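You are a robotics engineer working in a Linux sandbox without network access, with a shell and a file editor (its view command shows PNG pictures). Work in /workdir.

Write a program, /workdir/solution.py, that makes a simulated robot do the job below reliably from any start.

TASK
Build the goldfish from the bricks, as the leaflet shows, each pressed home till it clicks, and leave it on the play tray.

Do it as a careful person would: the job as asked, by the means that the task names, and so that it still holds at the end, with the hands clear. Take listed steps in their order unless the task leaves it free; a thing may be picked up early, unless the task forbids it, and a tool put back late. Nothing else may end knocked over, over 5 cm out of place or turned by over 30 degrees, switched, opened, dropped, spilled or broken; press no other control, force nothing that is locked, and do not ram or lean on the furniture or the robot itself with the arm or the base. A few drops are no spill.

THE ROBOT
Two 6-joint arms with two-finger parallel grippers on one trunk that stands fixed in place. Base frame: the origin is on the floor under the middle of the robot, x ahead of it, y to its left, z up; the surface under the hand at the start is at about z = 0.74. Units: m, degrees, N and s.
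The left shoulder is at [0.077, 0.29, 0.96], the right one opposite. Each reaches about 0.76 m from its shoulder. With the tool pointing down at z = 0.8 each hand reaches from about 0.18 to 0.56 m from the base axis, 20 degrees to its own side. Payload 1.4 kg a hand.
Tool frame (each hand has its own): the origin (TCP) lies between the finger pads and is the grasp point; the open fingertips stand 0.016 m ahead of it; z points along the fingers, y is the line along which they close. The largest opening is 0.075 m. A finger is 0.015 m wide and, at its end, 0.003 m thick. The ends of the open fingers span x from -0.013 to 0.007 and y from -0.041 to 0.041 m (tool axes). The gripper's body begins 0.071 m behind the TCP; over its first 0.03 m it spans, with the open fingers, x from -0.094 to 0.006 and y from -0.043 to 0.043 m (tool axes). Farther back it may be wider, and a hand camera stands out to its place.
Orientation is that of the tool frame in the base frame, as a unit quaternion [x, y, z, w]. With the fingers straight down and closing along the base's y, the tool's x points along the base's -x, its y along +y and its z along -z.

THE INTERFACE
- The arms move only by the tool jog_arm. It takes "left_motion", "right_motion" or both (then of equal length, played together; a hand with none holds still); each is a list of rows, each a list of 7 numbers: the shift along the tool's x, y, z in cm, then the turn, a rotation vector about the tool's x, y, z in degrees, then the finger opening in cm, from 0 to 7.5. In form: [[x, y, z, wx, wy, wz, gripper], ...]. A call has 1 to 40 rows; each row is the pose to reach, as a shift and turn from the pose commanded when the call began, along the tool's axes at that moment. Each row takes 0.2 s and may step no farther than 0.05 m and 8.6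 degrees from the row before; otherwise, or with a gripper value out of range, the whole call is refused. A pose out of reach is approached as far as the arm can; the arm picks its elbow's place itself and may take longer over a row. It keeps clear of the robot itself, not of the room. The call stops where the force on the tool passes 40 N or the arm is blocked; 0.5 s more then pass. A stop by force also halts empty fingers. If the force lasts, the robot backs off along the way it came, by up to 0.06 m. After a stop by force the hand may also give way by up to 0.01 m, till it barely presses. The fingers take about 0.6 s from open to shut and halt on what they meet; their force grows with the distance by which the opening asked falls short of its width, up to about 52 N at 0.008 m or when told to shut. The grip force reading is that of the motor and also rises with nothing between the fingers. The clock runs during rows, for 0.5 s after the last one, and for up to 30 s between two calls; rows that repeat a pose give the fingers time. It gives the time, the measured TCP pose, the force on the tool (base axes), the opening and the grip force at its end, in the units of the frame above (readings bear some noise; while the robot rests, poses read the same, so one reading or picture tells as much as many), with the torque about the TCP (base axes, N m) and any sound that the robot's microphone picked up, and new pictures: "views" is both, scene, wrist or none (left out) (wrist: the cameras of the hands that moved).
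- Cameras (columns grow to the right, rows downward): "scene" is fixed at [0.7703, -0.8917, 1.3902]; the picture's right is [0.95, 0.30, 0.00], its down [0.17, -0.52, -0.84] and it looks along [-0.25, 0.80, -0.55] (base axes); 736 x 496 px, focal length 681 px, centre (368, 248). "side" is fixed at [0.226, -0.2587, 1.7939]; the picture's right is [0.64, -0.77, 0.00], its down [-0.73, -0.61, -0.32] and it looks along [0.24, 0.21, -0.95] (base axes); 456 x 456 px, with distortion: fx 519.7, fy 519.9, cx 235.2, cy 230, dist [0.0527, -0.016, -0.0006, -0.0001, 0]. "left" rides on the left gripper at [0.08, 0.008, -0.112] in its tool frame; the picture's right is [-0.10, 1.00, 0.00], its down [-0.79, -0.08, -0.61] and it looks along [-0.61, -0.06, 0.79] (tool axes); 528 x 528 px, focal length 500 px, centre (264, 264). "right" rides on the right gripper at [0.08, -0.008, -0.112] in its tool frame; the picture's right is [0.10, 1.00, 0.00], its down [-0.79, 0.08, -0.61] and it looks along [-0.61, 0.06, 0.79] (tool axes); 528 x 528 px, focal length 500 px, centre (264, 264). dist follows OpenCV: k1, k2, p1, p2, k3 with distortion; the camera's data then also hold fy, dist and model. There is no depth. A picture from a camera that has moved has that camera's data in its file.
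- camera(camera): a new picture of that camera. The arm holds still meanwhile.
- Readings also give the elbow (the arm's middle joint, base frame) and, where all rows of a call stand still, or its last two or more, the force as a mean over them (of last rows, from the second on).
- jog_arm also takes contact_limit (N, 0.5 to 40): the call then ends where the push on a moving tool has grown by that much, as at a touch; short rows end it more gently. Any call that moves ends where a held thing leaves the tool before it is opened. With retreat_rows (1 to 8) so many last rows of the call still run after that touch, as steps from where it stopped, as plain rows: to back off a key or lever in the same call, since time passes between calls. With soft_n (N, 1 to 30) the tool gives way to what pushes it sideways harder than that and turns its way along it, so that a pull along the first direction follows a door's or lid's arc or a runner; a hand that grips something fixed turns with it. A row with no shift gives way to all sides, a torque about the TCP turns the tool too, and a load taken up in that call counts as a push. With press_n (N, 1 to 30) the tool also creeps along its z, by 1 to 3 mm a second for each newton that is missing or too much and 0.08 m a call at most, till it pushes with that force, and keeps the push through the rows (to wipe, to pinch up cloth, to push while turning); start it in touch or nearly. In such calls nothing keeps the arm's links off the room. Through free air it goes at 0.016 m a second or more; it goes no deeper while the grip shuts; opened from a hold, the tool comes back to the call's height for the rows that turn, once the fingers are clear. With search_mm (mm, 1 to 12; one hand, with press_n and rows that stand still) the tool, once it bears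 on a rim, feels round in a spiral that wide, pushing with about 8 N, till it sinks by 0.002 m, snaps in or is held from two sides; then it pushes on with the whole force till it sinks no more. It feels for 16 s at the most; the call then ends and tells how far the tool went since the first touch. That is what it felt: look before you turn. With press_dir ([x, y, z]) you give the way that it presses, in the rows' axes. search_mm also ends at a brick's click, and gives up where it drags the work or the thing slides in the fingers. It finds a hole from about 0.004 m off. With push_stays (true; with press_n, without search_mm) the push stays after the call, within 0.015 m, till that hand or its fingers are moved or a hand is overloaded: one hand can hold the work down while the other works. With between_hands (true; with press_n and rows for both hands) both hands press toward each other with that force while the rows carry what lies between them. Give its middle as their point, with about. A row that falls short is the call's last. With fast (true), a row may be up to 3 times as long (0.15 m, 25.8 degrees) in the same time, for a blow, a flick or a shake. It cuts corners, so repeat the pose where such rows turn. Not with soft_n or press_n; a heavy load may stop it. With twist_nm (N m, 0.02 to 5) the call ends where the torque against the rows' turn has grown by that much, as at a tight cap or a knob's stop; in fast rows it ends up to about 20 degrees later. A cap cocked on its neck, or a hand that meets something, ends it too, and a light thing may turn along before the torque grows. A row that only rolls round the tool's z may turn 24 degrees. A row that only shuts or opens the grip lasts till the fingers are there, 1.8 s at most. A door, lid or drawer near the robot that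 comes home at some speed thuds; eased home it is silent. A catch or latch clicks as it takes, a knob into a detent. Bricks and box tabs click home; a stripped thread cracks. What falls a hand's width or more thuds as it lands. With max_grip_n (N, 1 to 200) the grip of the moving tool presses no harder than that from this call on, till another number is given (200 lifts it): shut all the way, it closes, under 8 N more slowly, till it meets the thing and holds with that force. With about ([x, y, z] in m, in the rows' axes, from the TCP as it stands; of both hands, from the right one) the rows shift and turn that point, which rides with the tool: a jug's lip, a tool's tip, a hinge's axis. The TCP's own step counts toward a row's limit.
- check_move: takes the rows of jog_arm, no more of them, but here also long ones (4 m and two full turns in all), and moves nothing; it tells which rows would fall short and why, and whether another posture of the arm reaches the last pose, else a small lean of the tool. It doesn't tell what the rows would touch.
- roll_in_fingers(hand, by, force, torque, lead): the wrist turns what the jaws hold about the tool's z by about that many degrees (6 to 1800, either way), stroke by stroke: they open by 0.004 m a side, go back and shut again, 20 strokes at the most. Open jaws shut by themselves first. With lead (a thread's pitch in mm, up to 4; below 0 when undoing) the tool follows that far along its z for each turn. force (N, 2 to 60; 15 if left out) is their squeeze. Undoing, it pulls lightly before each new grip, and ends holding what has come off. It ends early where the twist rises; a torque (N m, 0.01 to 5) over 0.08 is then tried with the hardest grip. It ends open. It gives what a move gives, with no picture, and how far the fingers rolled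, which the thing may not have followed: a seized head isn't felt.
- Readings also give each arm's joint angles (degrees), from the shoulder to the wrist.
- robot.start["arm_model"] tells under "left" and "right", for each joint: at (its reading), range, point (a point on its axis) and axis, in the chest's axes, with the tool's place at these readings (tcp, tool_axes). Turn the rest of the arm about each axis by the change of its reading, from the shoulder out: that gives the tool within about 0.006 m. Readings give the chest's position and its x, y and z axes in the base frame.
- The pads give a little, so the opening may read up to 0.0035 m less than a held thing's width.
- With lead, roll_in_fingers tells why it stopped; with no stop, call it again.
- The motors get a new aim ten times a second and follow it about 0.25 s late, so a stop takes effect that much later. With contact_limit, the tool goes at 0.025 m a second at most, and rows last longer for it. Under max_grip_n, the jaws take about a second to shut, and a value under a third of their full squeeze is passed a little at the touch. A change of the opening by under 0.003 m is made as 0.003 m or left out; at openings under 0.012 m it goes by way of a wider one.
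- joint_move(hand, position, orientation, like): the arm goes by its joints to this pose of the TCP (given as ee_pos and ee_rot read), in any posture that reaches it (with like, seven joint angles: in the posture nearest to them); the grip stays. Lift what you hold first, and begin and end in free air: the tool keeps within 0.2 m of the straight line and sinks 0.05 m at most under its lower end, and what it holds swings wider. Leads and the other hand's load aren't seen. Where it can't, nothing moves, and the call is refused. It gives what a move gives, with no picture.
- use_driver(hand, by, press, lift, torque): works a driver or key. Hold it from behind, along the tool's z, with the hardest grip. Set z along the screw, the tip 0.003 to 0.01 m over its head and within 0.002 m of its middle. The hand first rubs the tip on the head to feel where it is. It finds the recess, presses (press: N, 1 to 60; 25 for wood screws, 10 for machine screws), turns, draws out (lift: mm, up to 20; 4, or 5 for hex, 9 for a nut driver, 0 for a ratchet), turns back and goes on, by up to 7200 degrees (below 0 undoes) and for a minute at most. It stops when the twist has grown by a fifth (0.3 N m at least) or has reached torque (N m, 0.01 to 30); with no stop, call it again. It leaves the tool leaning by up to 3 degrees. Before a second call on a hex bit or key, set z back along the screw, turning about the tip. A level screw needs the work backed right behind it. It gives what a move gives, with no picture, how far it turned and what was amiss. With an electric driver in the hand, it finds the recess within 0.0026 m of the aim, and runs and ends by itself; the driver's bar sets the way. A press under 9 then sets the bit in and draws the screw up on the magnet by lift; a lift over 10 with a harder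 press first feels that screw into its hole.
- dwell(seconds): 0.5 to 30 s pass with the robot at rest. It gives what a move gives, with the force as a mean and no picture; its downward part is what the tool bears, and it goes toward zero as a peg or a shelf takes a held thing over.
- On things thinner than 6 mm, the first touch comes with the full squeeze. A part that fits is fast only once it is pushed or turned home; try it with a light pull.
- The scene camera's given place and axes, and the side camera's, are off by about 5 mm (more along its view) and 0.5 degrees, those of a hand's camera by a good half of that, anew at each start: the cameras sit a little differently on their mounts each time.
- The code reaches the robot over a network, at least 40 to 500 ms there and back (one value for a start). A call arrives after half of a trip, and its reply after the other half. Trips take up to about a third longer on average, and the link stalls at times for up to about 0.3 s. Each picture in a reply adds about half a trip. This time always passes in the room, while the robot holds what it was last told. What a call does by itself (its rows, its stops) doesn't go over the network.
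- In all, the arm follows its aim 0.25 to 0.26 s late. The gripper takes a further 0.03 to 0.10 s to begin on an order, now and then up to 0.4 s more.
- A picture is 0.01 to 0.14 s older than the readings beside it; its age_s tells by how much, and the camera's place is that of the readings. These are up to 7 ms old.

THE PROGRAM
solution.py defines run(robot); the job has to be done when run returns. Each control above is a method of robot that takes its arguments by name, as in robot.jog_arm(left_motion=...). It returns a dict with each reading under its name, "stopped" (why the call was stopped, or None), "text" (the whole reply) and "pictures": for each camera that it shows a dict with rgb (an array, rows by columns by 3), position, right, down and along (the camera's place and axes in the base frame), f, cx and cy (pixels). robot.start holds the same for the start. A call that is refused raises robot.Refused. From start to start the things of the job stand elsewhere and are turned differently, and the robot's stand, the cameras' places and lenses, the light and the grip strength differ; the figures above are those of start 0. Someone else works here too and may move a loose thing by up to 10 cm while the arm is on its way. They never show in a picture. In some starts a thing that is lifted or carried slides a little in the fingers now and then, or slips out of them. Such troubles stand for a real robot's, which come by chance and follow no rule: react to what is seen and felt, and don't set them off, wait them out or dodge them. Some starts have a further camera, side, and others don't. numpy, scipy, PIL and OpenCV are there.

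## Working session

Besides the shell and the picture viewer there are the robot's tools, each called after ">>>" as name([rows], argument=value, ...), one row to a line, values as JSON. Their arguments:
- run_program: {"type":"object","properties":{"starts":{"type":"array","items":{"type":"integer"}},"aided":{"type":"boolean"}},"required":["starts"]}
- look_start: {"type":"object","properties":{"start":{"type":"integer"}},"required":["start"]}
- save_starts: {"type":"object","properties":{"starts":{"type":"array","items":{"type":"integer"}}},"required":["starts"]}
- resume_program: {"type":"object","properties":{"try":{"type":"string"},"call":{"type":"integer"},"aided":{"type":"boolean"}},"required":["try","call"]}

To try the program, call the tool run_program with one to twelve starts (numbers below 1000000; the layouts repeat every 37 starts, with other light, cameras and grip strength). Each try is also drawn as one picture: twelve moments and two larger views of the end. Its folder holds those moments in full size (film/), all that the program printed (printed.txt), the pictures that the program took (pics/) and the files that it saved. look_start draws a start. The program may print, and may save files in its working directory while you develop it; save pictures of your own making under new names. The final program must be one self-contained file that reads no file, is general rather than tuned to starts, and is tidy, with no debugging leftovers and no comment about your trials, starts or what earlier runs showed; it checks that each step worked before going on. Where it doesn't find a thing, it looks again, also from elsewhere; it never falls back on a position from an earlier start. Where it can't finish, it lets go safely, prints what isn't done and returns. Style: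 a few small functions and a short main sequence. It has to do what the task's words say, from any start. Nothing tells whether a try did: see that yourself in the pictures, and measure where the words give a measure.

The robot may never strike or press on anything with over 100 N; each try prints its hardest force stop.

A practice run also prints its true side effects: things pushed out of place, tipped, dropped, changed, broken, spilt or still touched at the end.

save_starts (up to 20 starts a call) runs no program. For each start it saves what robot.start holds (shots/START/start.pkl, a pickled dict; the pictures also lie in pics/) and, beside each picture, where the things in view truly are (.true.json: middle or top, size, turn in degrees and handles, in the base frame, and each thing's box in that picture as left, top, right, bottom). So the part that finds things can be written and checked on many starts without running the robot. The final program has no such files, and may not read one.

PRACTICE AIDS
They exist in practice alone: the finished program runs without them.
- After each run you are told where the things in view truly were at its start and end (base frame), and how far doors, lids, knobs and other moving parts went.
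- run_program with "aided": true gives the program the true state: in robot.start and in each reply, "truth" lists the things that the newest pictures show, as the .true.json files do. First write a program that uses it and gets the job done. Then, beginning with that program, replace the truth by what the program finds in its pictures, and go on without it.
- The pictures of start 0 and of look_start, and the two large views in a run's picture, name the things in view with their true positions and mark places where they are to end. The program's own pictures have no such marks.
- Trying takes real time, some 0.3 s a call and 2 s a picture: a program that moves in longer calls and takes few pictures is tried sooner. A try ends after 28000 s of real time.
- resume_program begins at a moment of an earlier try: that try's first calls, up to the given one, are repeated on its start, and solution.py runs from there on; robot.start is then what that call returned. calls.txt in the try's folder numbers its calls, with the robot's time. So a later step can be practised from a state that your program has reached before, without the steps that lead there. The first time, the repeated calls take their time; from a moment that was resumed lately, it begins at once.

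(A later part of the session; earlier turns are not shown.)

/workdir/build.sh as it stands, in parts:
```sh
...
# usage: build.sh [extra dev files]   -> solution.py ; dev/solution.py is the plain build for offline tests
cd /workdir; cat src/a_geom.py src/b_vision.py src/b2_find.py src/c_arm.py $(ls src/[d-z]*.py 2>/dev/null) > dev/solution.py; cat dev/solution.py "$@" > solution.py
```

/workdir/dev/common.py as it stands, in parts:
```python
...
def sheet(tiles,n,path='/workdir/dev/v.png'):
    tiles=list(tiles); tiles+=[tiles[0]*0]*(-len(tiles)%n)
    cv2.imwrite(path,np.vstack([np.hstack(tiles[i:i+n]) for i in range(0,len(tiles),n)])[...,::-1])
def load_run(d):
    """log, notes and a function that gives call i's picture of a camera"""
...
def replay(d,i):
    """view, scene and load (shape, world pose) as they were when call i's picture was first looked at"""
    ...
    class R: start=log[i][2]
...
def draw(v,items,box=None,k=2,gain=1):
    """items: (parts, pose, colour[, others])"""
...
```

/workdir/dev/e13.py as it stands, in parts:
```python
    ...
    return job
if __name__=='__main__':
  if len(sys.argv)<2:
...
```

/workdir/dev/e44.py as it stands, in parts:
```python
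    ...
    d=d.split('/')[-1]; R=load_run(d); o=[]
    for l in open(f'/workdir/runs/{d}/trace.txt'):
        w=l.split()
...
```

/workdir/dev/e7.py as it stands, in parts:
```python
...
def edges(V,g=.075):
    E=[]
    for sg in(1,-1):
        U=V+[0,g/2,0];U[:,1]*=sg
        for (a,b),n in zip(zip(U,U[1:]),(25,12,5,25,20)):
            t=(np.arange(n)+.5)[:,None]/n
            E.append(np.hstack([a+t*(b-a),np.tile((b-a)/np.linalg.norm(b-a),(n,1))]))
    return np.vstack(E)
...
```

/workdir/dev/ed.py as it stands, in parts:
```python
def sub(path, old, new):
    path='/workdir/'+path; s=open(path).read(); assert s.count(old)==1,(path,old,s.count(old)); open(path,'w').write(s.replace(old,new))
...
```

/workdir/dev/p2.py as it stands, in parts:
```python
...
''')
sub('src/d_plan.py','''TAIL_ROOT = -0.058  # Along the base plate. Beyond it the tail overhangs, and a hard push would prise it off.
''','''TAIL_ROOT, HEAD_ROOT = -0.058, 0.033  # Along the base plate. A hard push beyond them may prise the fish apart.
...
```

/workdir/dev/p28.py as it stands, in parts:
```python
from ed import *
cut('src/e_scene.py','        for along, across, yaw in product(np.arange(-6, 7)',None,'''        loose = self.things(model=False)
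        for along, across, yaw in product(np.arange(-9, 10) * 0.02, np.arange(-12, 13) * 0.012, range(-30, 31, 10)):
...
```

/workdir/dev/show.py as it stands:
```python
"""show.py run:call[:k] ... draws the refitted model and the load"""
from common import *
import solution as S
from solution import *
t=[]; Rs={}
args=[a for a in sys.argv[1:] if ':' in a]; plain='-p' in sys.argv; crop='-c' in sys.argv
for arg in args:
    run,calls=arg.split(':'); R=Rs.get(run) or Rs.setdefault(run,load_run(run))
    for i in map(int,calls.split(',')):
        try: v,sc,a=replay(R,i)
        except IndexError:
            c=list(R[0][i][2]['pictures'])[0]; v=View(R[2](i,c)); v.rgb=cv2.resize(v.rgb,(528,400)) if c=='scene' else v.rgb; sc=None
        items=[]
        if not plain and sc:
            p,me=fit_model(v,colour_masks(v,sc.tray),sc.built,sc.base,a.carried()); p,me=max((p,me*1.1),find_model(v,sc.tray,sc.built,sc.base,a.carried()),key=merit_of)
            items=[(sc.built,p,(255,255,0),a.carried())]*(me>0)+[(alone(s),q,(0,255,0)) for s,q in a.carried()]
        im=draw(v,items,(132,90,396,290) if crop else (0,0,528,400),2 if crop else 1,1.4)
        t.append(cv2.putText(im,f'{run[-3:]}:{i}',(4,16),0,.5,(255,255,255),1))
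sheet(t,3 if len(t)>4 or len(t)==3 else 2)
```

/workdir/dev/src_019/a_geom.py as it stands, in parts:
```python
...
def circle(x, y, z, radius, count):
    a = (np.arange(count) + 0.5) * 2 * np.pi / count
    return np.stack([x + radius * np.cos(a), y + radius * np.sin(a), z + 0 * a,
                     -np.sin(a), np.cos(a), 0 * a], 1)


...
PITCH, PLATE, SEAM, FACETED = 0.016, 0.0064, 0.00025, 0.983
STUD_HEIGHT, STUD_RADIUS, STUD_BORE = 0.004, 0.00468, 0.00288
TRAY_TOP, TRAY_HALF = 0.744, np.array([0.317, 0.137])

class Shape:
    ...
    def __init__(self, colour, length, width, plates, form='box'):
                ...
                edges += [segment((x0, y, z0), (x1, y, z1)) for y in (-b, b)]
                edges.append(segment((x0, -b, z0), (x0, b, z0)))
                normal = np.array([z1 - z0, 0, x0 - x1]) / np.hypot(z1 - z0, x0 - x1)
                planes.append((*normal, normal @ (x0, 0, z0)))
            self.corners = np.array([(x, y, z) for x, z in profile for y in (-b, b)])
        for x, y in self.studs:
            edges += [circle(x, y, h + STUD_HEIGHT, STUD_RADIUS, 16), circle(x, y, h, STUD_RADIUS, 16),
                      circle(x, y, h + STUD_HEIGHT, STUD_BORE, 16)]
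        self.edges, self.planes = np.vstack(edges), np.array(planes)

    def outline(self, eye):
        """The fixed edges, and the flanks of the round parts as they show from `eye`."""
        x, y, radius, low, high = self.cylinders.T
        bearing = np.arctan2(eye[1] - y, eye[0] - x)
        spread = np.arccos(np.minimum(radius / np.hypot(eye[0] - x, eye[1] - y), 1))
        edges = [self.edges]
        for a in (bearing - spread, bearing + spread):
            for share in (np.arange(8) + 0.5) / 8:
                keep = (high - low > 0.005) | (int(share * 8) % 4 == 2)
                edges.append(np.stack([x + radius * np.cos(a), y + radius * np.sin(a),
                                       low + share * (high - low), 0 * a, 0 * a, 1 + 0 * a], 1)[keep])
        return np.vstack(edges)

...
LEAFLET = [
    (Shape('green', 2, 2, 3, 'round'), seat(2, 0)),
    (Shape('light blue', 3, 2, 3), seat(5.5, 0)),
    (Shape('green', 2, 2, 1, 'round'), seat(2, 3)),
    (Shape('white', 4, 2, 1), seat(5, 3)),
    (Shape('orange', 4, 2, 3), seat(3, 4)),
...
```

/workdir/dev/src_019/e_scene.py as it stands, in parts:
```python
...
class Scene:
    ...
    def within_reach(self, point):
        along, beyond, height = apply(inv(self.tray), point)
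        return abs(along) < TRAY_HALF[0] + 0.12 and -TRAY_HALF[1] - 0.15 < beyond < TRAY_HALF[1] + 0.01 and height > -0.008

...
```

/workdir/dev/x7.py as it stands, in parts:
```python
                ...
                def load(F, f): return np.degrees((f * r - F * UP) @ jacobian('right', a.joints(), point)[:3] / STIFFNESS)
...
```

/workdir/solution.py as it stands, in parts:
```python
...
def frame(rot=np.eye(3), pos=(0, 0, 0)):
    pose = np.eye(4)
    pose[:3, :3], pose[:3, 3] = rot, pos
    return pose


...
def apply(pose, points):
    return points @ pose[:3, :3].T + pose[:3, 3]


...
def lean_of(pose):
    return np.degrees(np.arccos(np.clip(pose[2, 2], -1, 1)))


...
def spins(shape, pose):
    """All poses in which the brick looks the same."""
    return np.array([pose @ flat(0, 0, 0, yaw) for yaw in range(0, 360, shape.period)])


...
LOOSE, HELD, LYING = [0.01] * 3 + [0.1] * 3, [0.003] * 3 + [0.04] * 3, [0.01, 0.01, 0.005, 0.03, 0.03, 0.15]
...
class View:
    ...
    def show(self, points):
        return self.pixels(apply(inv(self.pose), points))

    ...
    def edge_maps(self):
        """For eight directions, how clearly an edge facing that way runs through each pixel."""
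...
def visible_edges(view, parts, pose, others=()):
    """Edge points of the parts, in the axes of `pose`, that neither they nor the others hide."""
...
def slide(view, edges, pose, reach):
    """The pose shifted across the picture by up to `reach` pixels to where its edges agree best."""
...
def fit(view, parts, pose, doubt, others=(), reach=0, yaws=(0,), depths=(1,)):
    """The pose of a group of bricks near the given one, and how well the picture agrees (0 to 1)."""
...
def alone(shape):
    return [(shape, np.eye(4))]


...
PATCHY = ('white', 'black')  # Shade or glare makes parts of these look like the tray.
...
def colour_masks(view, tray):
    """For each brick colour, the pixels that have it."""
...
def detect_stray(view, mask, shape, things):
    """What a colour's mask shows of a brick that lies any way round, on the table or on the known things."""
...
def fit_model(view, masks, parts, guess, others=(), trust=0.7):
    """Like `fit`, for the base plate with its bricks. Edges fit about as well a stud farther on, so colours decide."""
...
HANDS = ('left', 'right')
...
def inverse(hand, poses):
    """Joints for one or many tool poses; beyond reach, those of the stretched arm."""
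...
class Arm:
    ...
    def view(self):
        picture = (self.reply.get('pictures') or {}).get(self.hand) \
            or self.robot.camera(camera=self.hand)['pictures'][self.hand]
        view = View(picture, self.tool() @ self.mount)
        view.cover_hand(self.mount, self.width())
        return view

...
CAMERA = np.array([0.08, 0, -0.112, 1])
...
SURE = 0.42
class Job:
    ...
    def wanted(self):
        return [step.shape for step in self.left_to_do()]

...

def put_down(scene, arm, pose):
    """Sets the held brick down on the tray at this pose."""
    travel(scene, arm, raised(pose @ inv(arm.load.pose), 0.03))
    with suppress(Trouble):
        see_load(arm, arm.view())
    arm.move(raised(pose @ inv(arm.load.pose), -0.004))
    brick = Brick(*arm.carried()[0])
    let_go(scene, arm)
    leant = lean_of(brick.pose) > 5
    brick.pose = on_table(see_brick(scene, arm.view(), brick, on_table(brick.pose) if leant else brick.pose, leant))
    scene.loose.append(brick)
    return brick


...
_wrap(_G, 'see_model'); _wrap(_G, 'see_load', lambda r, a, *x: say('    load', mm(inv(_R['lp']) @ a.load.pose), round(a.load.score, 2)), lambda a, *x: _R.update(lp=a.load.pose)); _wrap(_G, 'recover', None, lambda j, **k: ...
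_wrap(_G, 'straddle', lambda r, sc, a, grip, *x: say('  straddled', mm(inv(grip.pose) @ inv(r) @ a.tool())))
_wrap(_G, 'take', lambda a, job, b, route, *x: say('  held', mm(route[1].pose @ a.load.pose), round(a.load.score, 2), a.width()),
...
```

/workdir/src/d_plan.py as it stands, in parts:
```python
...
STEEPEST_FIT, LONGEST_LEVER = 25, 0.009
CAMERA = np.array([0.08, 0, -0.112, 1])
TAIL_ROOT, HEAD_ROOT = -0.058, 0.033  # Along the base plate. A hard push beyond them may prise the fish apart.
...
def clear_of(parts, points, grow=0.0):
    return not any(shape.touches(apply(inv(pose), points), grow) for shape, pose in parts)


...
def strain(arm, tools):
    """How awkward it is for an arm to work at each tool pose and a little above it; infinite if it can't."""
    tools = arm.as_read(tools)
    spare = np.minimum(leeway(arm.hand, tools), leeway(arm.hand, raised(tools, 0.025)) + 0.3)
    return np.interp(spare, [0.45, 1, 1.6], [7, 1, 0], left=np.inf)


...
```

View /workdir/dev/v.png

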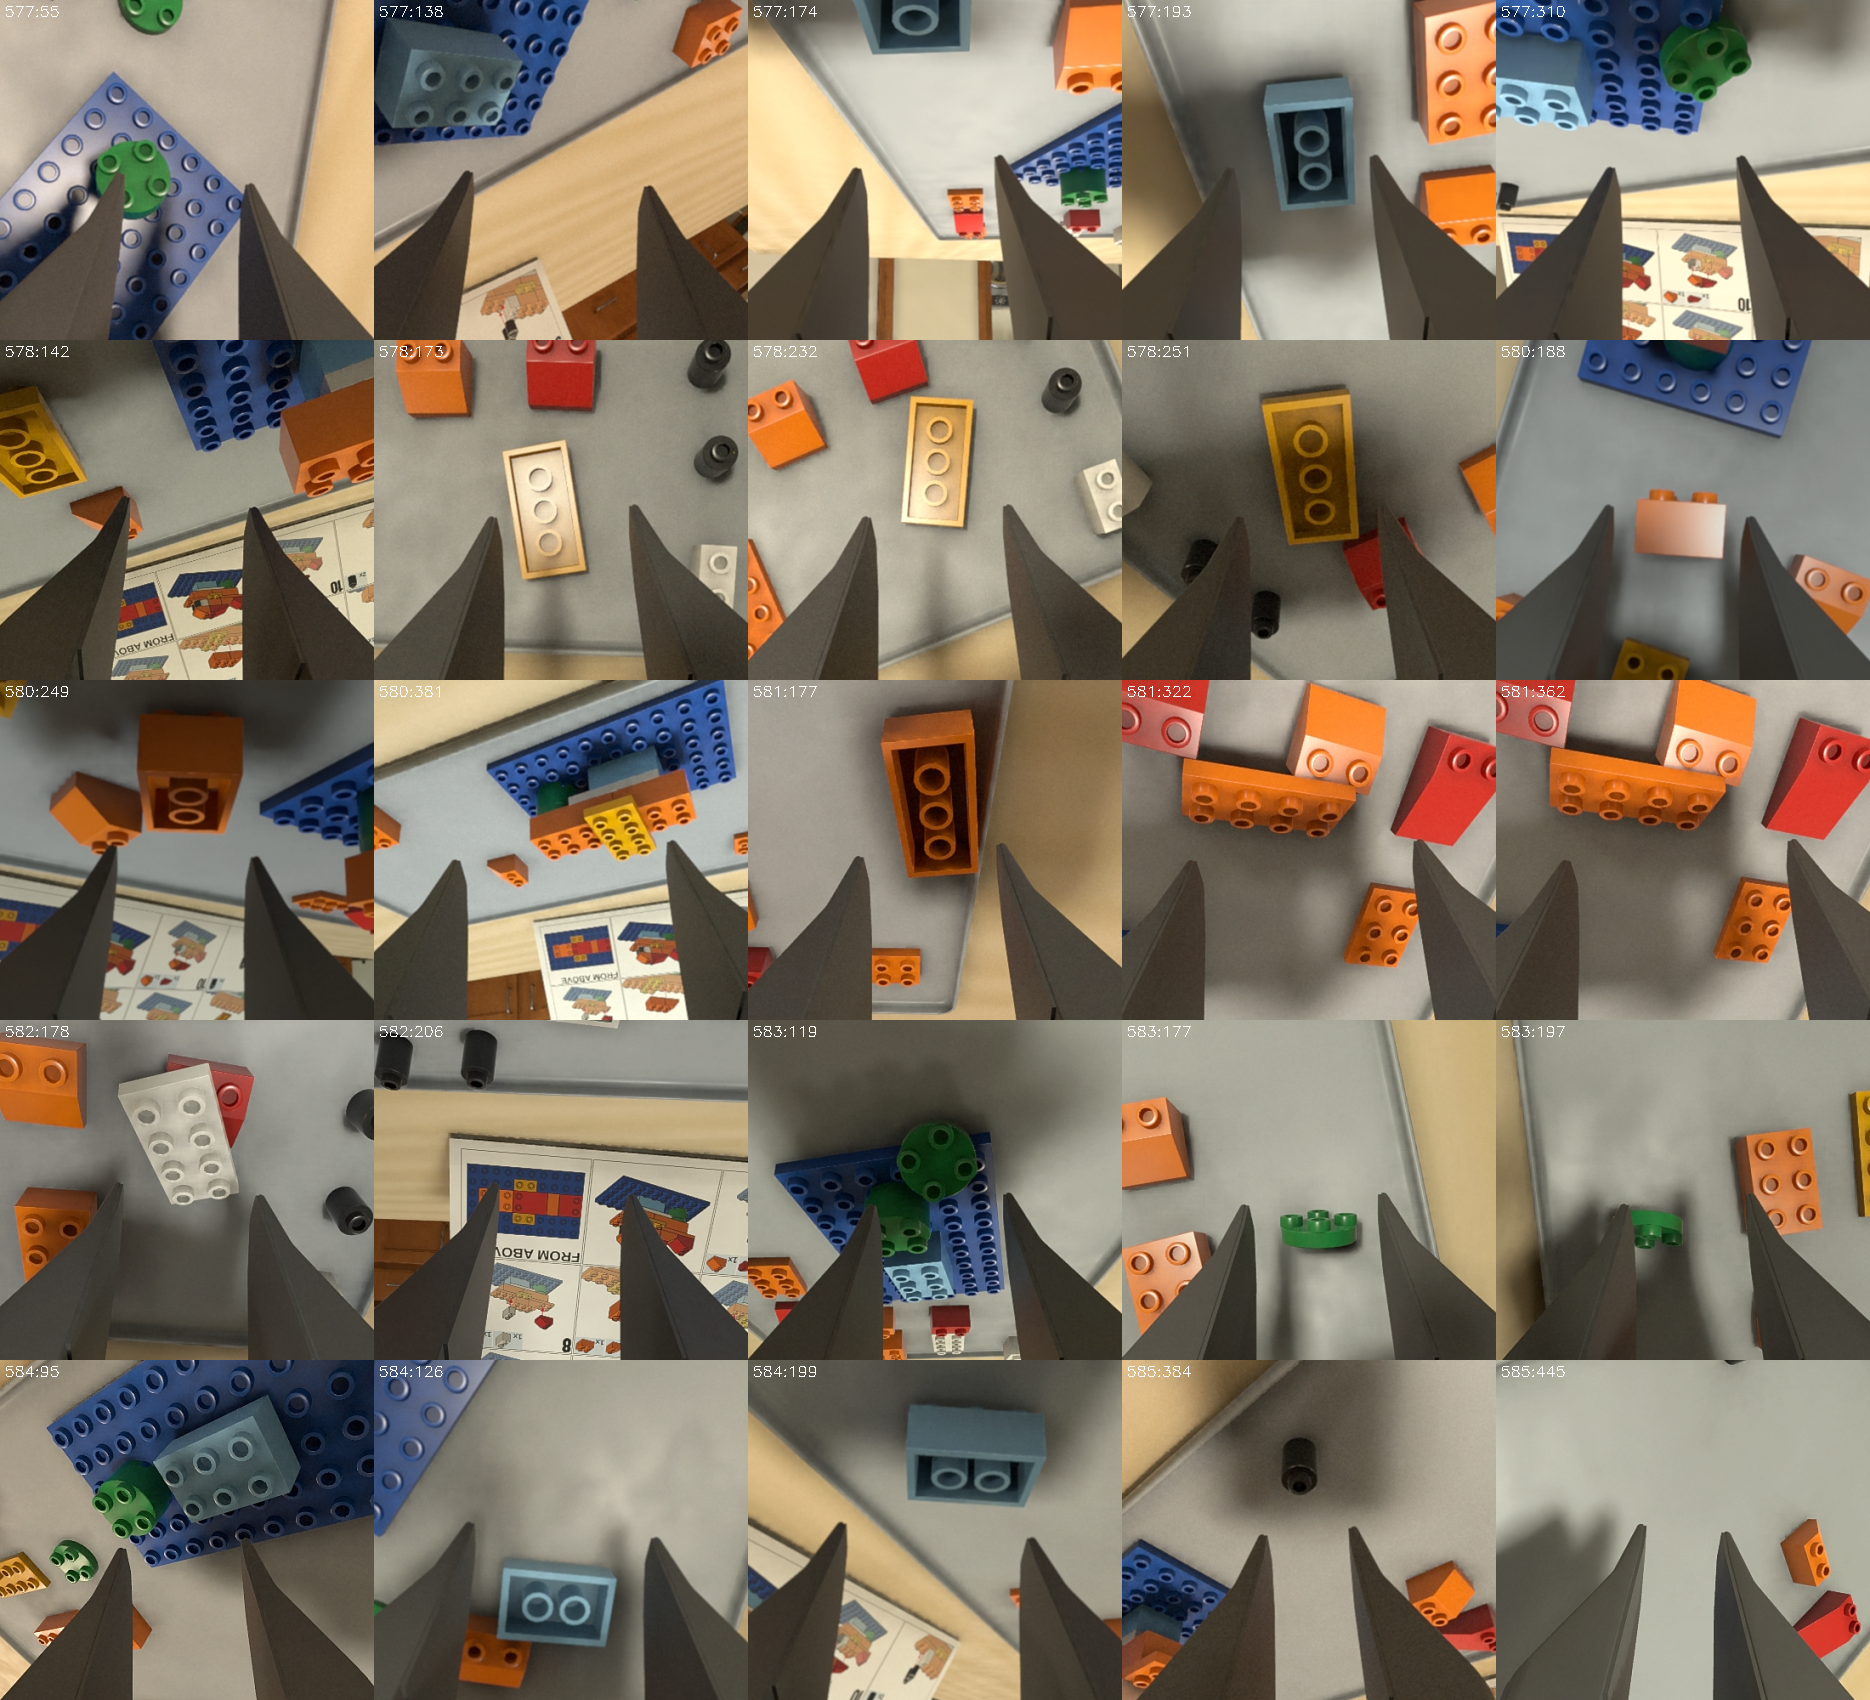

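```bash
cd /workdir && sed -n '/^37[0-9] /p;/^38[0-9] /p;/^39[0-7] /p' runs/030_start585/trace.txt | cut -c1-170 | grep -v "noted"; grep "level left" runs/030_start585/trace.txt | cut -c1-150; cd dev; cat > e73.py <<'E'
from common import *
from solution import *
log,notes,pic=R=load_run('030_start583')
for i in (223,227):
    print(log[i][2]['text'][:300], len(log[i][1]['left_motion']), log[i][2]['left_joint angles'], log[i-1][2]['left_joint angles'])
log,notes,pic=R=load_run('030_start585')
last=None
for n in notes:
    if n[2]:
        e=[((p[:3,3]*1000).round().tolist(),round(float(s),2)) for k,p,s in n[2]['loose'] if k==13]
        if e!=last: print(n[0],n[2]['hand'],e)
        last=e
E
python e73.py; python show.py -p 030_start585:375,380,381,382,383,384
```

```text
370 TROUBLE in add_brick dropped
370 RECOVER
374 find_model [459.6  -0.5 745.1  97.5   0.4] 0.59
374 level left [0.93 0.32 0.71] [-0.81  7.   -4.15] [460.7  -0.8 744.   97.5   0. ]
383 plate [460.7  -0.8 744.   97.5   0. ]
383 STEP 14 black 1x1 round brick
383  take black 1x1 round brick left yaw -150 tilt 16 tip [ 0.    0.   21.05] at [402.  185.5 744.  121.6   0. ]
384 TROUBLE in see_brick the black 1x1 round brick isn't where it was
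384 RECOVER
388 find_model [461.1  -0.9 739.8  97.2   0.5] 0.55
388 level left [0.6  0.69 0.7 ] [-0.81  7.   -0.39] [459.8  -1.3 744.   97.2   0. ]
396 plate [459.8  -1.3 744.   97.2   0. ]
396 STEP 14 black 1x1 round brick
396  take black 1x1 round brick left yaw -210 tilt 16 tip [ 0.    0.   21.05] at [ 401.4  182.5  744.  -178.2    0. ]
397 TROUBLE in see_brick the black 1x1 round brick isn't where it was
397 RECOVER
5 level left [0.67 0.39 0.71] [ 0.    0.   -2.74] [463.1  -8.  744.  -82.5   0. ]
69 level left [0.97 0.74 0.71] [-0.81  7.   -0.9 ] [462.8   0.5 744.   97.3   0. ]
107 level left [1.02 0.92 0.71] [-0.81  7.   -1.32] [462.6   0.7 744.   97.2   0. ]
130 level left [0.72 0.67 0.71] [-0.81  7.   -4.21] [461.2   0.  744.   97.    0. ]
142 level left [0.96 0.84 0.71] [-0.81  7.   -2.23] [463.2   0.3 744.   97.2   0. ]
203 level left [0.82 0.41 0.71] [-0.81  7.   -3.89] [461.2  -1.2 744.   97.3   0. ]
210 level left [0.76 1.03 0.7 ] [-0.81  7.   -3.36] [461.   -2.7 744.   97.1   0. ]
239 level left [0.58 0.9  0.7 ] [-0.81  7.   -1.18] [462.1   1.5 744.   97.1   0. ]
265 level left [1.   0.82 0.71] [-0.81  7.   -1.84] [458.9  -2.6 744.   97.3   0. ]
336 level left [0.56 1.2  0.7 ] [-0.81  7.   -3.35] [459.6  -2.3 744.   97.6   0. ]
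348 level left [0.7  0.71 0.7 ] [-0.81  7.   -2.01] [459.7  -2.4 744.   97.2   0. ]
374 level left [0.93 0.32 0.71] [-0.81  7.   -4.15] [460.7  -0.8 744.   97.5   0. ]
388 level left [0.6  0.69 0.7 ] [-0.81  7.   -0.39] [459.8  -1.3 744.   97.2   0. ]
401 level left [0.98 0.45 0.71] [-0.81  7.   -3.45] [461.1   0.7 744.   97.2   0. ]
409 level left [0.69 0.55 0.7 ] [-0.81  7.   -4.31] [461.6  -1.8 744.   97.5   0. ]
420 level left [0.52 0.46 0.7 ] [-0.81  7.   -1.76] [460.9  -1.1 744.   97.5   0. ]
clock: 769.2
left_ee_pos: [0.2486, 0.2323, 0.7877]
left_ee_rot: [0.1, 0.95, 0.278, 0.105]
left_ft_force: [1.7, 0.0, -1.1]
left_moment: [-0.01, 0.08, -0.02]
left_grip_width: 0.0308
left_grip_force: 53.4
left_joint angles: [40.9, 20.4, 0.0, 137.2, 32.0, 123.4, 31.8]
left_elbow: [0.1451, 0.227, 1.2069] 31 [40.9, 20.4, 0.0, 137.2, 32.0, 123.4, 31.8] [39.7, 29.4, 0.0, 129.1, 38.6, 112.7, -48.1]
clock: 777.9
left_ee_pos: [0.2969, 0.0968, 0.8296]
left_ee_rot: [-0.245, 0.915, 0.059, 0.315]
left_ft_force: [0.1, -0.6, 2.3]
left_moment: [0.04, 0.08, -0.04]
left_grip_width: 0.0308
left_grip_force: 52.6
left_joint angles: [52.4, 12.8, 0.0, 129.1, 29.1, 126.4, 79.5]
left_elbow: [0.108, 0.2379, 1.21 9 [52.4, 12.8, 0.0, 129.1, 29.1, 126.4, 79.5] [55.5, 6.3, 0.0, 116.7, 39.5, 116.8, 62.0]
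5 left []
11 right [([403.0, 226.0, 744.0], 1.02), ([411.0, 181.0, 744.0], 0.96)]
367 left [([411.0, 181.0, 744.0], 0.96)]
383 left [([411.0, 181.0, 744.0], 0.96), ([402.0, 186.0, 744.0], 0.91)]
384 left [([411.0, 181.0, 744.0], 0.96)]
396 left [([411.0, 181.0, 744.0], 0.96), ([401.0, 182.0, 744.0], 0.81)]
397 left [([411.0, 181.0, 744.0], 0.96)]
404 left [([411.0, 181.0, 744.0], 0.96), ([402.0, 183.0, 744.0], 0.88)]
405 left [([411.0, 181.0, 744.0], 0.96)]
415 left [([411.0, 181.0, 744.0], 0.96), ([402.0, 186.0, 744.0], 0.79)]
416 left [([411.0, 181.0, 744.0], 0.96)]
427 left [([408.0, 175.0, 744.0], 0.97)]
435 left [([408.0, 175.0, 744.0], 0.97), ([453.0, 59.0, 773.0], 0.84)]
```

View /workdir/dev/v.png

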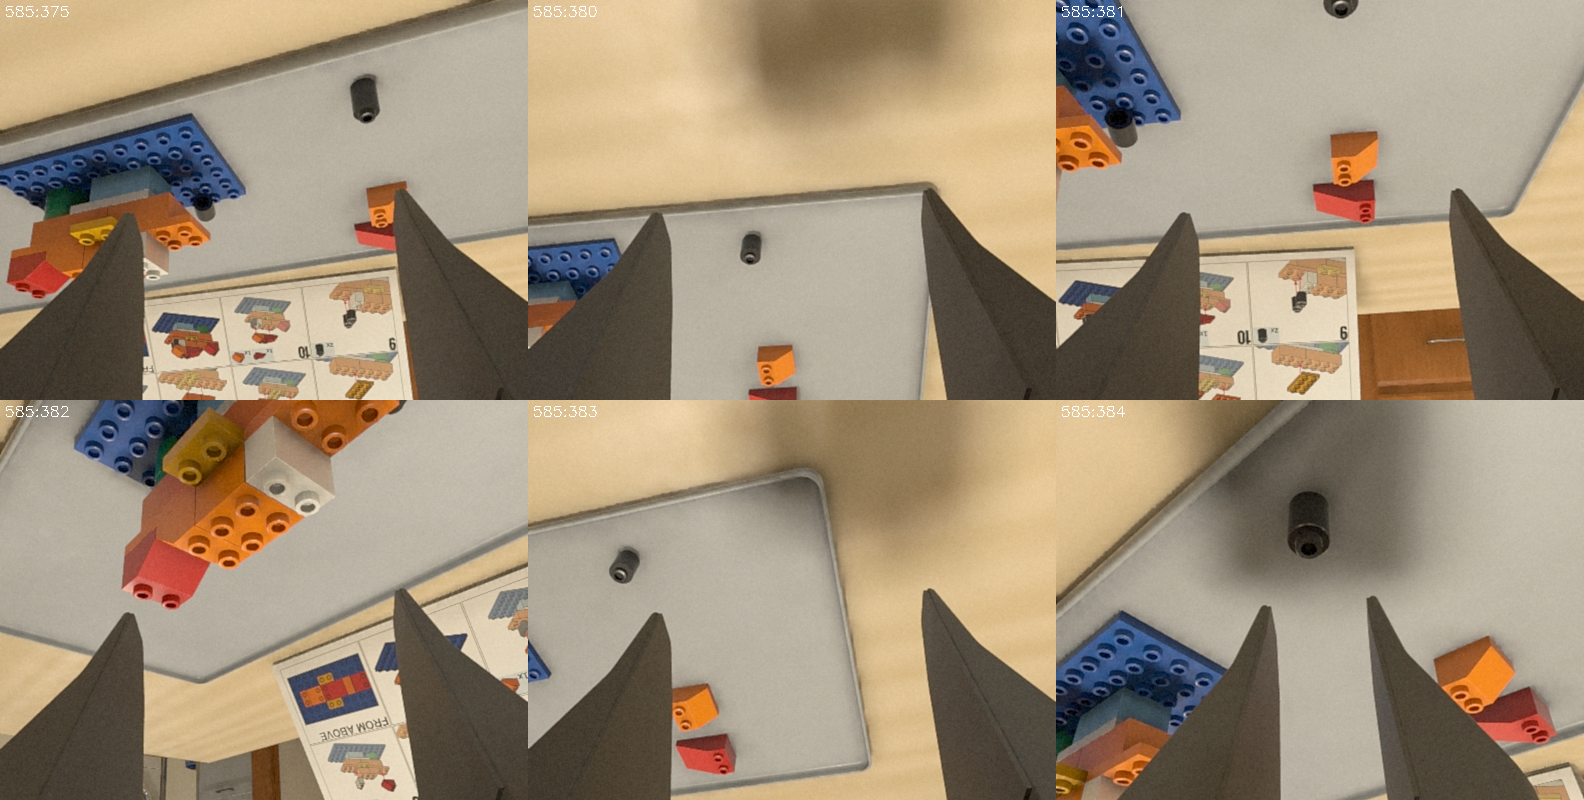

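```bash
cd /workdir/dev; cat > e73.py <<'E'
from common import *
from solution import *
log,notes,pic=R=load_run('030_start583')
def q(r): return inverse('left',frame(Rotation.from_quat(r['left_ee_rot']).as_matrix(),r['left_ee_pos'])).round(1)
for i in (223,227,231):
    print([l for l in log[i][2]['text'].split('\n') if not l.startswith(('left_','right_','chest','clock'))], log[i][2]['stopped'], q(log[i-1][2]), q(log[i][2]))
import glob
for d in sorted(glob.glob('/workdir/runs/0[123][890]_*')):
    try: log,notes=pickle.load(open(d+'/log.pkl','rb'))
    except Exception: continue
    n=[i for i,l in enumerate(log) if 'out of reach' in l[2].get('text','')]
    if n: print(d,n)
E
python e73.py
```

```text
["left hand out of reach, approached as far as the arm can: row 17 (row 17: the arm would meet the robot's body; short by 0.003 m and 7.0 degrees)", "left joints allow a turn about the tool's z of: [100.0, 0.0]"] None [-39.7  29.5 129.   38.7  22.8  48.1] [-40.8  20.4 137.1  32.   33.4 -31.7]
["left hand out of reach, approached as far as the arm can: row 5 (row 5: the arm would meet the robot's body; short by 0.017 m and 4.0 degrees)", "left joints allow a turn about the tool's z of: [0.0, -30.0]"] None [-55.5   6.3 116.7  39.6  26.9 -62. ] [-52.4  12.8 129.1  29.1  36.4 -79.5]
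["left hand out of reach, approached as far as the arm can: row 9 (row 9: the arm would meet the robot's body; short by 0.01 m and 4.0 degrees)", "left joints allow a turn about the tool's z of: [0.0, -50.0]"] None [-52.4   0.4 125.5  24.6  15.3 -29.3] [-51.3  10.2 132.7  23.3  32.  -66.8]
/workdir/runs/030_start583 [223, 227, 231, 236]
```

```bash
cd /workdir/dev; cat > e73.py <<'E'
from common import *
from solution import *
def T(r,h): return frame(Rotation.from_quat(r[h+'_ee_rot']).as_matrix(),r[h+'_ee_pos'])
log,notes,pic=R=load_run('030_start583')
for i in (223,227,231): t=T(log[i][2],'left'); print(t@CAMERA, apply(t,np.array([-.044,0,-.166])))
rows=[]
for d in sorted(glob.glob('/workdir/runs/0[123][890]_*')):
    try: log,notes=pickle.load(open(d+'/log.pkl','rb'))
    except Exception: continue
    for i,l in enumerate(log):
        for h in HANDS:
            if h+'_motion' in l[1]: t=T(l[2],h); rows.append((*(t@CAMERA)[:3],t[2,3],int(d[-3:]) if d[-3:].isdigit() else 0,i))
rows=np.array(rows); rows=rows[rows[:,0].argsort()]
np.set_printoptions(precision=3)
print(rows[:14]); low=rows[rows[:,3]<.86]; print(low[:14])
E
python e73.py
```

```text
[0.14 0.2  0.87 1.  ] [0.25 0.14 0.93]
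[0.18 0.03 0.87 1.  ] [0.24 0.07 0.99]
[0.17 0.06 0.87 1.  ] [0.24 0.08 0.99]
[[  0.033  -0.443   1.071   0.959 468.      9.   ]
 [  0.034   0.448   1.073   0.962 468.      8.   ]
 [  0.076   0.054   0.952   0.895 585.    250.   ]
 [  0.079   0.057   0.957   0.898 584.     86.   ]
 [  0.085   0.43    1.08    0.954 583.    213.   ]
 [  0.098   0.055   0.98    0.89  577.     46.   ]
 [  0.098   0.055   0.98    0.89  577.     72.   ]
 [  0.1     0.012   0.953   0.9   583.     53.   ]
 [  0.106  -0.007   0.952   0.895 558.      8.   ]
 [  0.106   0.004   0.953   0.895 580.    371.   ]
 [  0.106   0.002   0.951   0.896 578.    250.   ]
 [  0.11    0.003   0.956   0.897 558.    356.   ]
 [  0.111   0.421   1.078   0.952 583.    195.   ]
 [  0.113   0.175   1.08    0.953 583.    209.   ]]
[[  0.142   0.195   0.897   0.818 583.    224.   ]
 [  0.143   0.195   0.868   0.788 583.    223.   ]
 [  0.168   0.059   0.897   0.85  583.    232.   ]
 [  0.168   0.056   0.874   0.827 583.    231.   ]
 [  0.18    0.037   0.894   0.853 583.    228.   ]
 [  0.181   0.035   0.87    0.83  583.    227.   ]
 [  0.194   0.058   0.816   0.788 583.    236.   ]
 [  0.194   0.057   0.819   0.79  583.    235.   ]
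 [  0.211  -0.177   0.912   0.814 558.    252.   ]
 [  0.213  -0.177   0.867   0.769 558.    254.   ]
 [  0.213  -0.176   0.868   0.77  558.    253.   ]
 [  0.213  -0.176   0.896   0.798 558.    255.   ]
 [  0.219   0.131   0.843   0.806 577.    225.   ]
 [  0.219   0.132   0.886   0.844 577.    230.   ]]
```

```bash
cd /workdir && cat > dev/p1.py <<'E'
from ed import *
sub('src/a_geom.py', """        self.edges, self.planes = np.vstack(edges), np.array(planes)
""", """        self.edges, self.planes = np.vstack(edges), np.array(planes)
        tubes = [circle((i - length / 2) * PITCH, (j - width / 2) * PITCH, 0, radius, 16)
                 for i, j, radius in product(range(1, length), range(1, width), TUBE_RADII)]
        self.hollow = np.vstack([self.edges[self.edges[:, 2] == 0] * (1 - WALL / a, 1 - WALL / b, 1, 1, 1, 1), *tubes])
""")
sub('src/a_geom.py', "        edges = [self.edges]\n", "        edges = [self.edges] + [self.hollow] * int(eye[2] < 0)\n")
sub('src/a_geom.py', "TRAY_TOP, TRAY_HALF =", "WALL, TUBE_RADII = 0.0028, (0.0048, 0.0065)\nTRAY_TOP, TRAY_HALF =")
sub('src/e_scene.py', """            if sum(known.shape is brick.shape for known in self.loose) < wanted.count(brick.shape) \\
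                    and self.within_reach(middle) and clear_of(self.things(), middle[None], 0.002):
""", """            twins = [norm((known.pose - brick.pose)[:3, 3]) for known in self.loose if known.shape is brick.shape]
            if len(twins) < wanted.count(brick.shape) and min(twins, default=1) > 0.025 \\
                    and self.within_reach(middle) and clear_of(self.things(), middle[None], 0.002):
""")
sub('src/d_plan.py', """    return np.interp(spare, [0.45""", """    spare *= (np.abs(tools @ CAMERA)[..., :2] > TRUNK).any(-1)
    return np.interp(spare, [0.45""")
sub('src/d_plan.py', "CAMERA = np.array([0.08, 0, -0.112, 1])", "CAMERA, TRUNK = np.array([0.08, 0, -0.112, 1]), (0.195, 0.22)")
E
cd dev; python p1.py; cd ..; ./build.sh; cd dev; cat > e74.py <<'E'
"""stray episodes: candidates per view, cached"""
from common import *
import solution as S
from solution import *
def episodes(d):
    L=[l.split() for l in open(f'/workdir/runs/{d}/trace.txt') if len(l.split())>1]; out=[]; a=None; armed=False
    for w in L:
        if w[1]=='STEP': st=int(w[2])
        if w[1] in('DROP','put_down'): armed=True
        if w[1]=='RECOVER' and armed and a is None: a=int(w[0])
        if w[1] in('see','put_down','straddled') and a is not None:
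            if int(w[0])-a>10: out.append((d,st,a,int(w[0])))
            a=None
        if w[1]=='DONE': armed=False
    if a is not None and int(L[-1][0])-a>10: out.append((d,st,a,int(L[-1][0])))
    return out
def recall(view,blob,shape,pose):
    e=visible_edges(view,alone(shape),pose); m=np.ones_like(blob)
    for a,b in zip(*(np.round(view.show(apply(pose,e[:,:3]+s*e[:,3:]))).astype(int) for s in (-.0011,.0011))): cv2.line(m,a,b,0)
    g=view.edge_maps().max(0)**2*cv2.dilate(blob,np.ones((5,5)))
    return float((g*np.exp(-.5*(cv2.distanceTransform(m,cv2.DIST_L2,3)/2)**2)).sum()/g.sum())
if __name__=='__main__':
    for d in sys.argv[1:]:
        d='030_start'+d; R=load_run(d); res=[]
        for ep in episodes(d):
            shape=LEAFLET[ep[1]-1][0]; got=0
            for i in sorted({n[0] for n in R[1] if n[1]=='view' and ep[2]<n[0]<=ep[3]}):
                v,sc,a=replay(R,i); masks=colour_masks(v,sc.tray)
                base,merit=fit_model(v,masks,sc.built,sc.base)
                things=[(o,(base if merit>SURE else sc.base)@p) for o,p in sc.built]+[(b.shape,fit(v,alone(b.shape),b.pose,HELD,reach=20)[0]) for b in sc.loose if b.shape is not shape]
                cur={}; ov=S.overlays
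                def ov2(view,blob,*a): cur['b']=blob; return ov(view,blob,*a)
                def ex(view,guesses,thorough):
                    g=sorted((g for g in guesses if g[0]>.15),key=lambda g:-g[0]); c=[]
                    for share,pose,_ in g[:900]:
                        if share>g[0][0]-.3:
                            e=visible_edges(view,alone(shape),pose); c.append((*slide(view,e,pose,16 if shape.colour in PATCHY else 6),share,len(e)))
                    pick=set()
                    for key in (lambda x:x[1]*(x[2]+.5),lambda x:(x[1]-.12)*x[3]**.5*(x[2]+.5),lambda x:(x[1]-.2)*x[3]*(x[2]+.5)): pick|=set(sorted(range(len(c)),key=lambda k:-key(c[k]))[:20])
                    f={}
                    for k in pick:
                        p,m=fit(view,alone(shape),c[k][0],LOOSE); f[k]=(p,m,len(visible_edges(view,alone(shape),p)),recall(view,cur['b'],shape,p) if m else 0)
                    res.append((ep,i,cv2.boundingRect(cur['b']),int(cur['b'].sum()),c,f))
                S.overlays,S.explain=ov2,ex; t=time.time(); n=len(res); list(detect_stray(v,masks[shape.colour],shape,things)); S.overlays=ov
                print(ep,i,len(res)-n,round(time.time()-t,1),flush=True); got+=len(res)>n
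                if got>=7: break
        pickle.dump(res,open(f'/workdir/dev/stray_{d[-3:]}.pkl','wb'))
E
export OMP_NUM_THREADS=1 OPENBLAS_NUM_THREADS=1; (timeout 3000 python e74.py 577 580 583 585 > s1.log 2>&1 &) ; (timeout 3000 python e74.py 578 581 582 584 > s2.log 2>&1 &); sleep 240; tail -5 s1.log s2.log 2>/dev/null || (tail -n5 s1.log; tail -n5 s2.log)
```

```text
('030_start580', 6, 157, 178) 165 7 6.3
('030_start580', 6, 157, 178) 166 3 8.1
('030_start580', 6, 157, 178) 167 1 1.7
('030_start580', 6, 157, 178) 168 1 3.7
('030_start580', 6, 188, 214) 192 8 10.3
('030_start581', 5, 159, 193) 173 4 4.1
('030_start581', 5, 159, 193) 174 0 0.0
('030_start581', 5, 159, 193) 175 0 0.0
('030_start581', 5, 159, 193) 176 2 1.6
('030_start581', 5, 201, 221) 205 0 0.0
```

```bash
cd /workdir/dev; while pgrep -f e74.py >/dev/null; do sleep 5; done; cat > e75.py <<'E'
from common import *
from solution import *
from collections import defaultdict
E=defaultdict(list)
for f in sorted(glob.glob('stray_5*.pkl')):
    for r in pickle.load(open(f,'rb')): E[r[0]].append(r[1:])
def ang(shape,a,b): 
    if shape.form=='round' and shape.length==1: return np.degrees(np.arccos(np.clip(a[:3,2]@b[:3,2],-1,1)))
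    return min(np.degrees(np.arccos(np.clip((np.trace(s[:3,:3].T@b[:3,:3])-1)/2,-1,1))) for s in spins(shape,a))
def same(shape,a,b,d=.03): return norm(apply(a,shape.middle)-apply(b,shape.middle))<d and ang(shape,a,b)<15
if __name__=='__main__':
    t=[]; lab={}
    for ep,rows in E.items():
        shape=LEAFLET[ep[1]-1][0]; R=load_run(ep[0]); tops=[]
        for i,box,area,c,f in rows:
            tops+=sorted([(m*r*(c[k][2]+.5),i,box,p,m,r,c[k][2]) for k,(p,m,n,r) in f.items()],key=lambda x:-x[0])[:6]
        if not tops: print(ep,'none'); continue
        def support(x):
            best=defaultdict(float)
            for y in tops:
                if same(shape,x[3],y[3]): best[y[1]]=max(best[y[1]],y[0]**3)
            return sum(best.values())+x[0]**3,len(best)
        x=max(tops,key=support); lab[ep]=x[3]
        print(len(t),ep[0][-3:],ep[1:],shape.name,support(x)[1],np.array([x[0],*x[4:]]),(x[3][:3,3]*1000).round(),round(lean_of(x[3])))
        v,sc,a=replay(R,x[1]); cx,cy=np.clip(x[2][0]+x[2][2]//2,80,448),np.clip(x[2][1]+x[2][3]//2,80,448)
        t.append(cv2.putText(draw(v,[(alone(shape),x[3],(255,0,255))],(cx-80,cy-80,cx+80,cy+80),1.5,1.3),str(len(t)),(4,16),0,.5,(255,255,255),1))
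    sheet(t,7); pickle.dump(lab,open('stray_lab.pkl','wb'))
E
timeout 550 python e75.py
```

```text
0 577 (1, 30, 80) green 2x2 round brick 6 [0.58 0.56 0.83 0.76] [506. 121. 763.] 16
1 577 (2, 115, 138) light blue 2x3 brick 1 [0.54 0.55 0.7  0.89] [500.  65. 777.] 42
2 577 (2, 139, 166) light blue 2x3 brick 2 [0.53 0.56 0.84 0.64] [505.  86. 751.] 3
3 577 (2, 174, 215) light blue 2x3 brick 3 [0.65 0.63 0.71 0.94] [340. 213. 769.] 179
4 577 (2, 228, 248) light blue 2x3 brick 6 [0.71 0.67 0.72 0.95] [342. 166. 767.] 89
5 577 (3, 283, 331) green 2x2 round plate 6 [0.66 0.55 0.84 0.91] [476. 142. 757.] 26
6 578 (7, 122, 164) yellow 2x4 plate 5 [0.79 0.7  0.8  0.9 ] [412. -92. 758.] 164
7 578 (7, 173, 194) yellow 2x4 plate 5 [0.71 0.7  0.74 0.85] [403. 264. 746.] 179
8 578 (7, 205, 225) yellow 2x4 plate 4 [0.78 0.72 0.77 0.92] [410. 302. 750.] 177
9 578 (7, 232, 251) yellow 2x4 plate 4 [0.7  0.69 0.72 0.91] [394. 246. 747.] 179
10 580 (6, 157, 178) orange 2x3 brick 4 [0.65 0.66 0.72 0.88] [447.  93. 774.] 164
11 580 (6, 188, 214) orange 2x3 brick 3 [0.66 0.62 0.78 0.88] [ 502. -140.  766.] 90
12 580 (6, 220, 240) orange 2x3 brick 5 [0.63 0.56 0.83 0.88] [ 501. -145.  762.] 93
13 580 (6, 249, 269) orange 2x3 brick 5 [0.61 0.56 0.77 0.89] [ 485. -132.  758.] 177
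14 580 (6, 276, 297) orange 2x3 brick 7 [0.71 0.65 0.78 0.91] [ 478. -144.  769.] 90
15 580 (8, 358, 383) orange 2x4 plate 1 [0.46 0.47 0.68 0.95] [492. -16. 772.] 58
16 581 (5, 105, 125) orange 2x4 brick 3 [0.76 0.68 0.77 0.94] [449. 159. 751.] 12
17 581 (5, 134, 153) orange 2x4 brick 3 [0.76 0.76 0.7  0.95] [426. 370. 765.] 179
18 581 (5, 159, 193) orange 2x4 brick 4 [0.82 0.73 0.78 0.95] [421. 368. 767.] 180
19 581 (5, 201, 221) orange 2x4 brick 6 [0.86 0.74 0.81 0.94] [451. 346. 757.] 90
20 581 (8, 302, 362) orange 2x4 plate 3 [0.74 0.65 0.8  0.91] [493. 241. 755.] 46
21 582 (3, 105, 125) green 2x2 round plate 7 [0.73 0.62 0.86 0.87] [460.  17. 763.] 52
22 582 (4, 159, 198) white 2x4 plate 6 [0.77 0.61 0.86 0.95] [ 474. -230.  760.] 26
23 582 (4, 206, 236) white 2x4 plate 5 [0.88 0.75 0.79 0.98] [ 500. -162.  751.] 179
24 582 (4, 244, 261) white 2x4 plate 5 [0.86 0.75 0.79 0.97] [ 534. -145.  755.] 174
25 583 (2, 48, 70) light blue 2x3 brick 5 [0.7  0.65 0.74 0.95] [413.  16. 755.] 0
26 583 (3, 104, 139) green 2x2 round plate 7 [0.77 0.68 0.76 0.97] [429. 104. 755.] 34
27 583 (3, 145, 166) green 2x2 round plate 6 [0.67 0.58 0.82 0.91] [388. 121. 761.] 179
28 583 (3, 177, 219) green 2x2 round plate 6 [0.7  0.6  0.85 0.88] [289. 259. 749.] 76
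29 584 (2, 75, 117) light blue 2x3 brick 4 [0.87 0.74 0.8  0.96] [457.  25. 752.] 1
30 584 (2, 126, 149) light blue 2x3 brick 7 [0.58 0.55 0.71 0.97] [ 568. -103.  767.] 180
31 584 (2, 156, 175) light blue 2x3 brick 6 [0.57 0.6  0.65 0.96] [ 564. -101.  765.] 179
32 584 (2, 182, 199) light blue 2x3 brick 7 [0.62 0.6  0.72 0.93] [593. -82. 769.] 180
33 585 (9, 235, 251) orange 2x3 plate 4 [0.74 0.67 0.75 0.97] [476.  85. 748.] 23
34 585 (14, 370, 440) black 1x1 round brick 3 [0.76 0.64 0.79 0.98] [410. 180. 732.] 0
```

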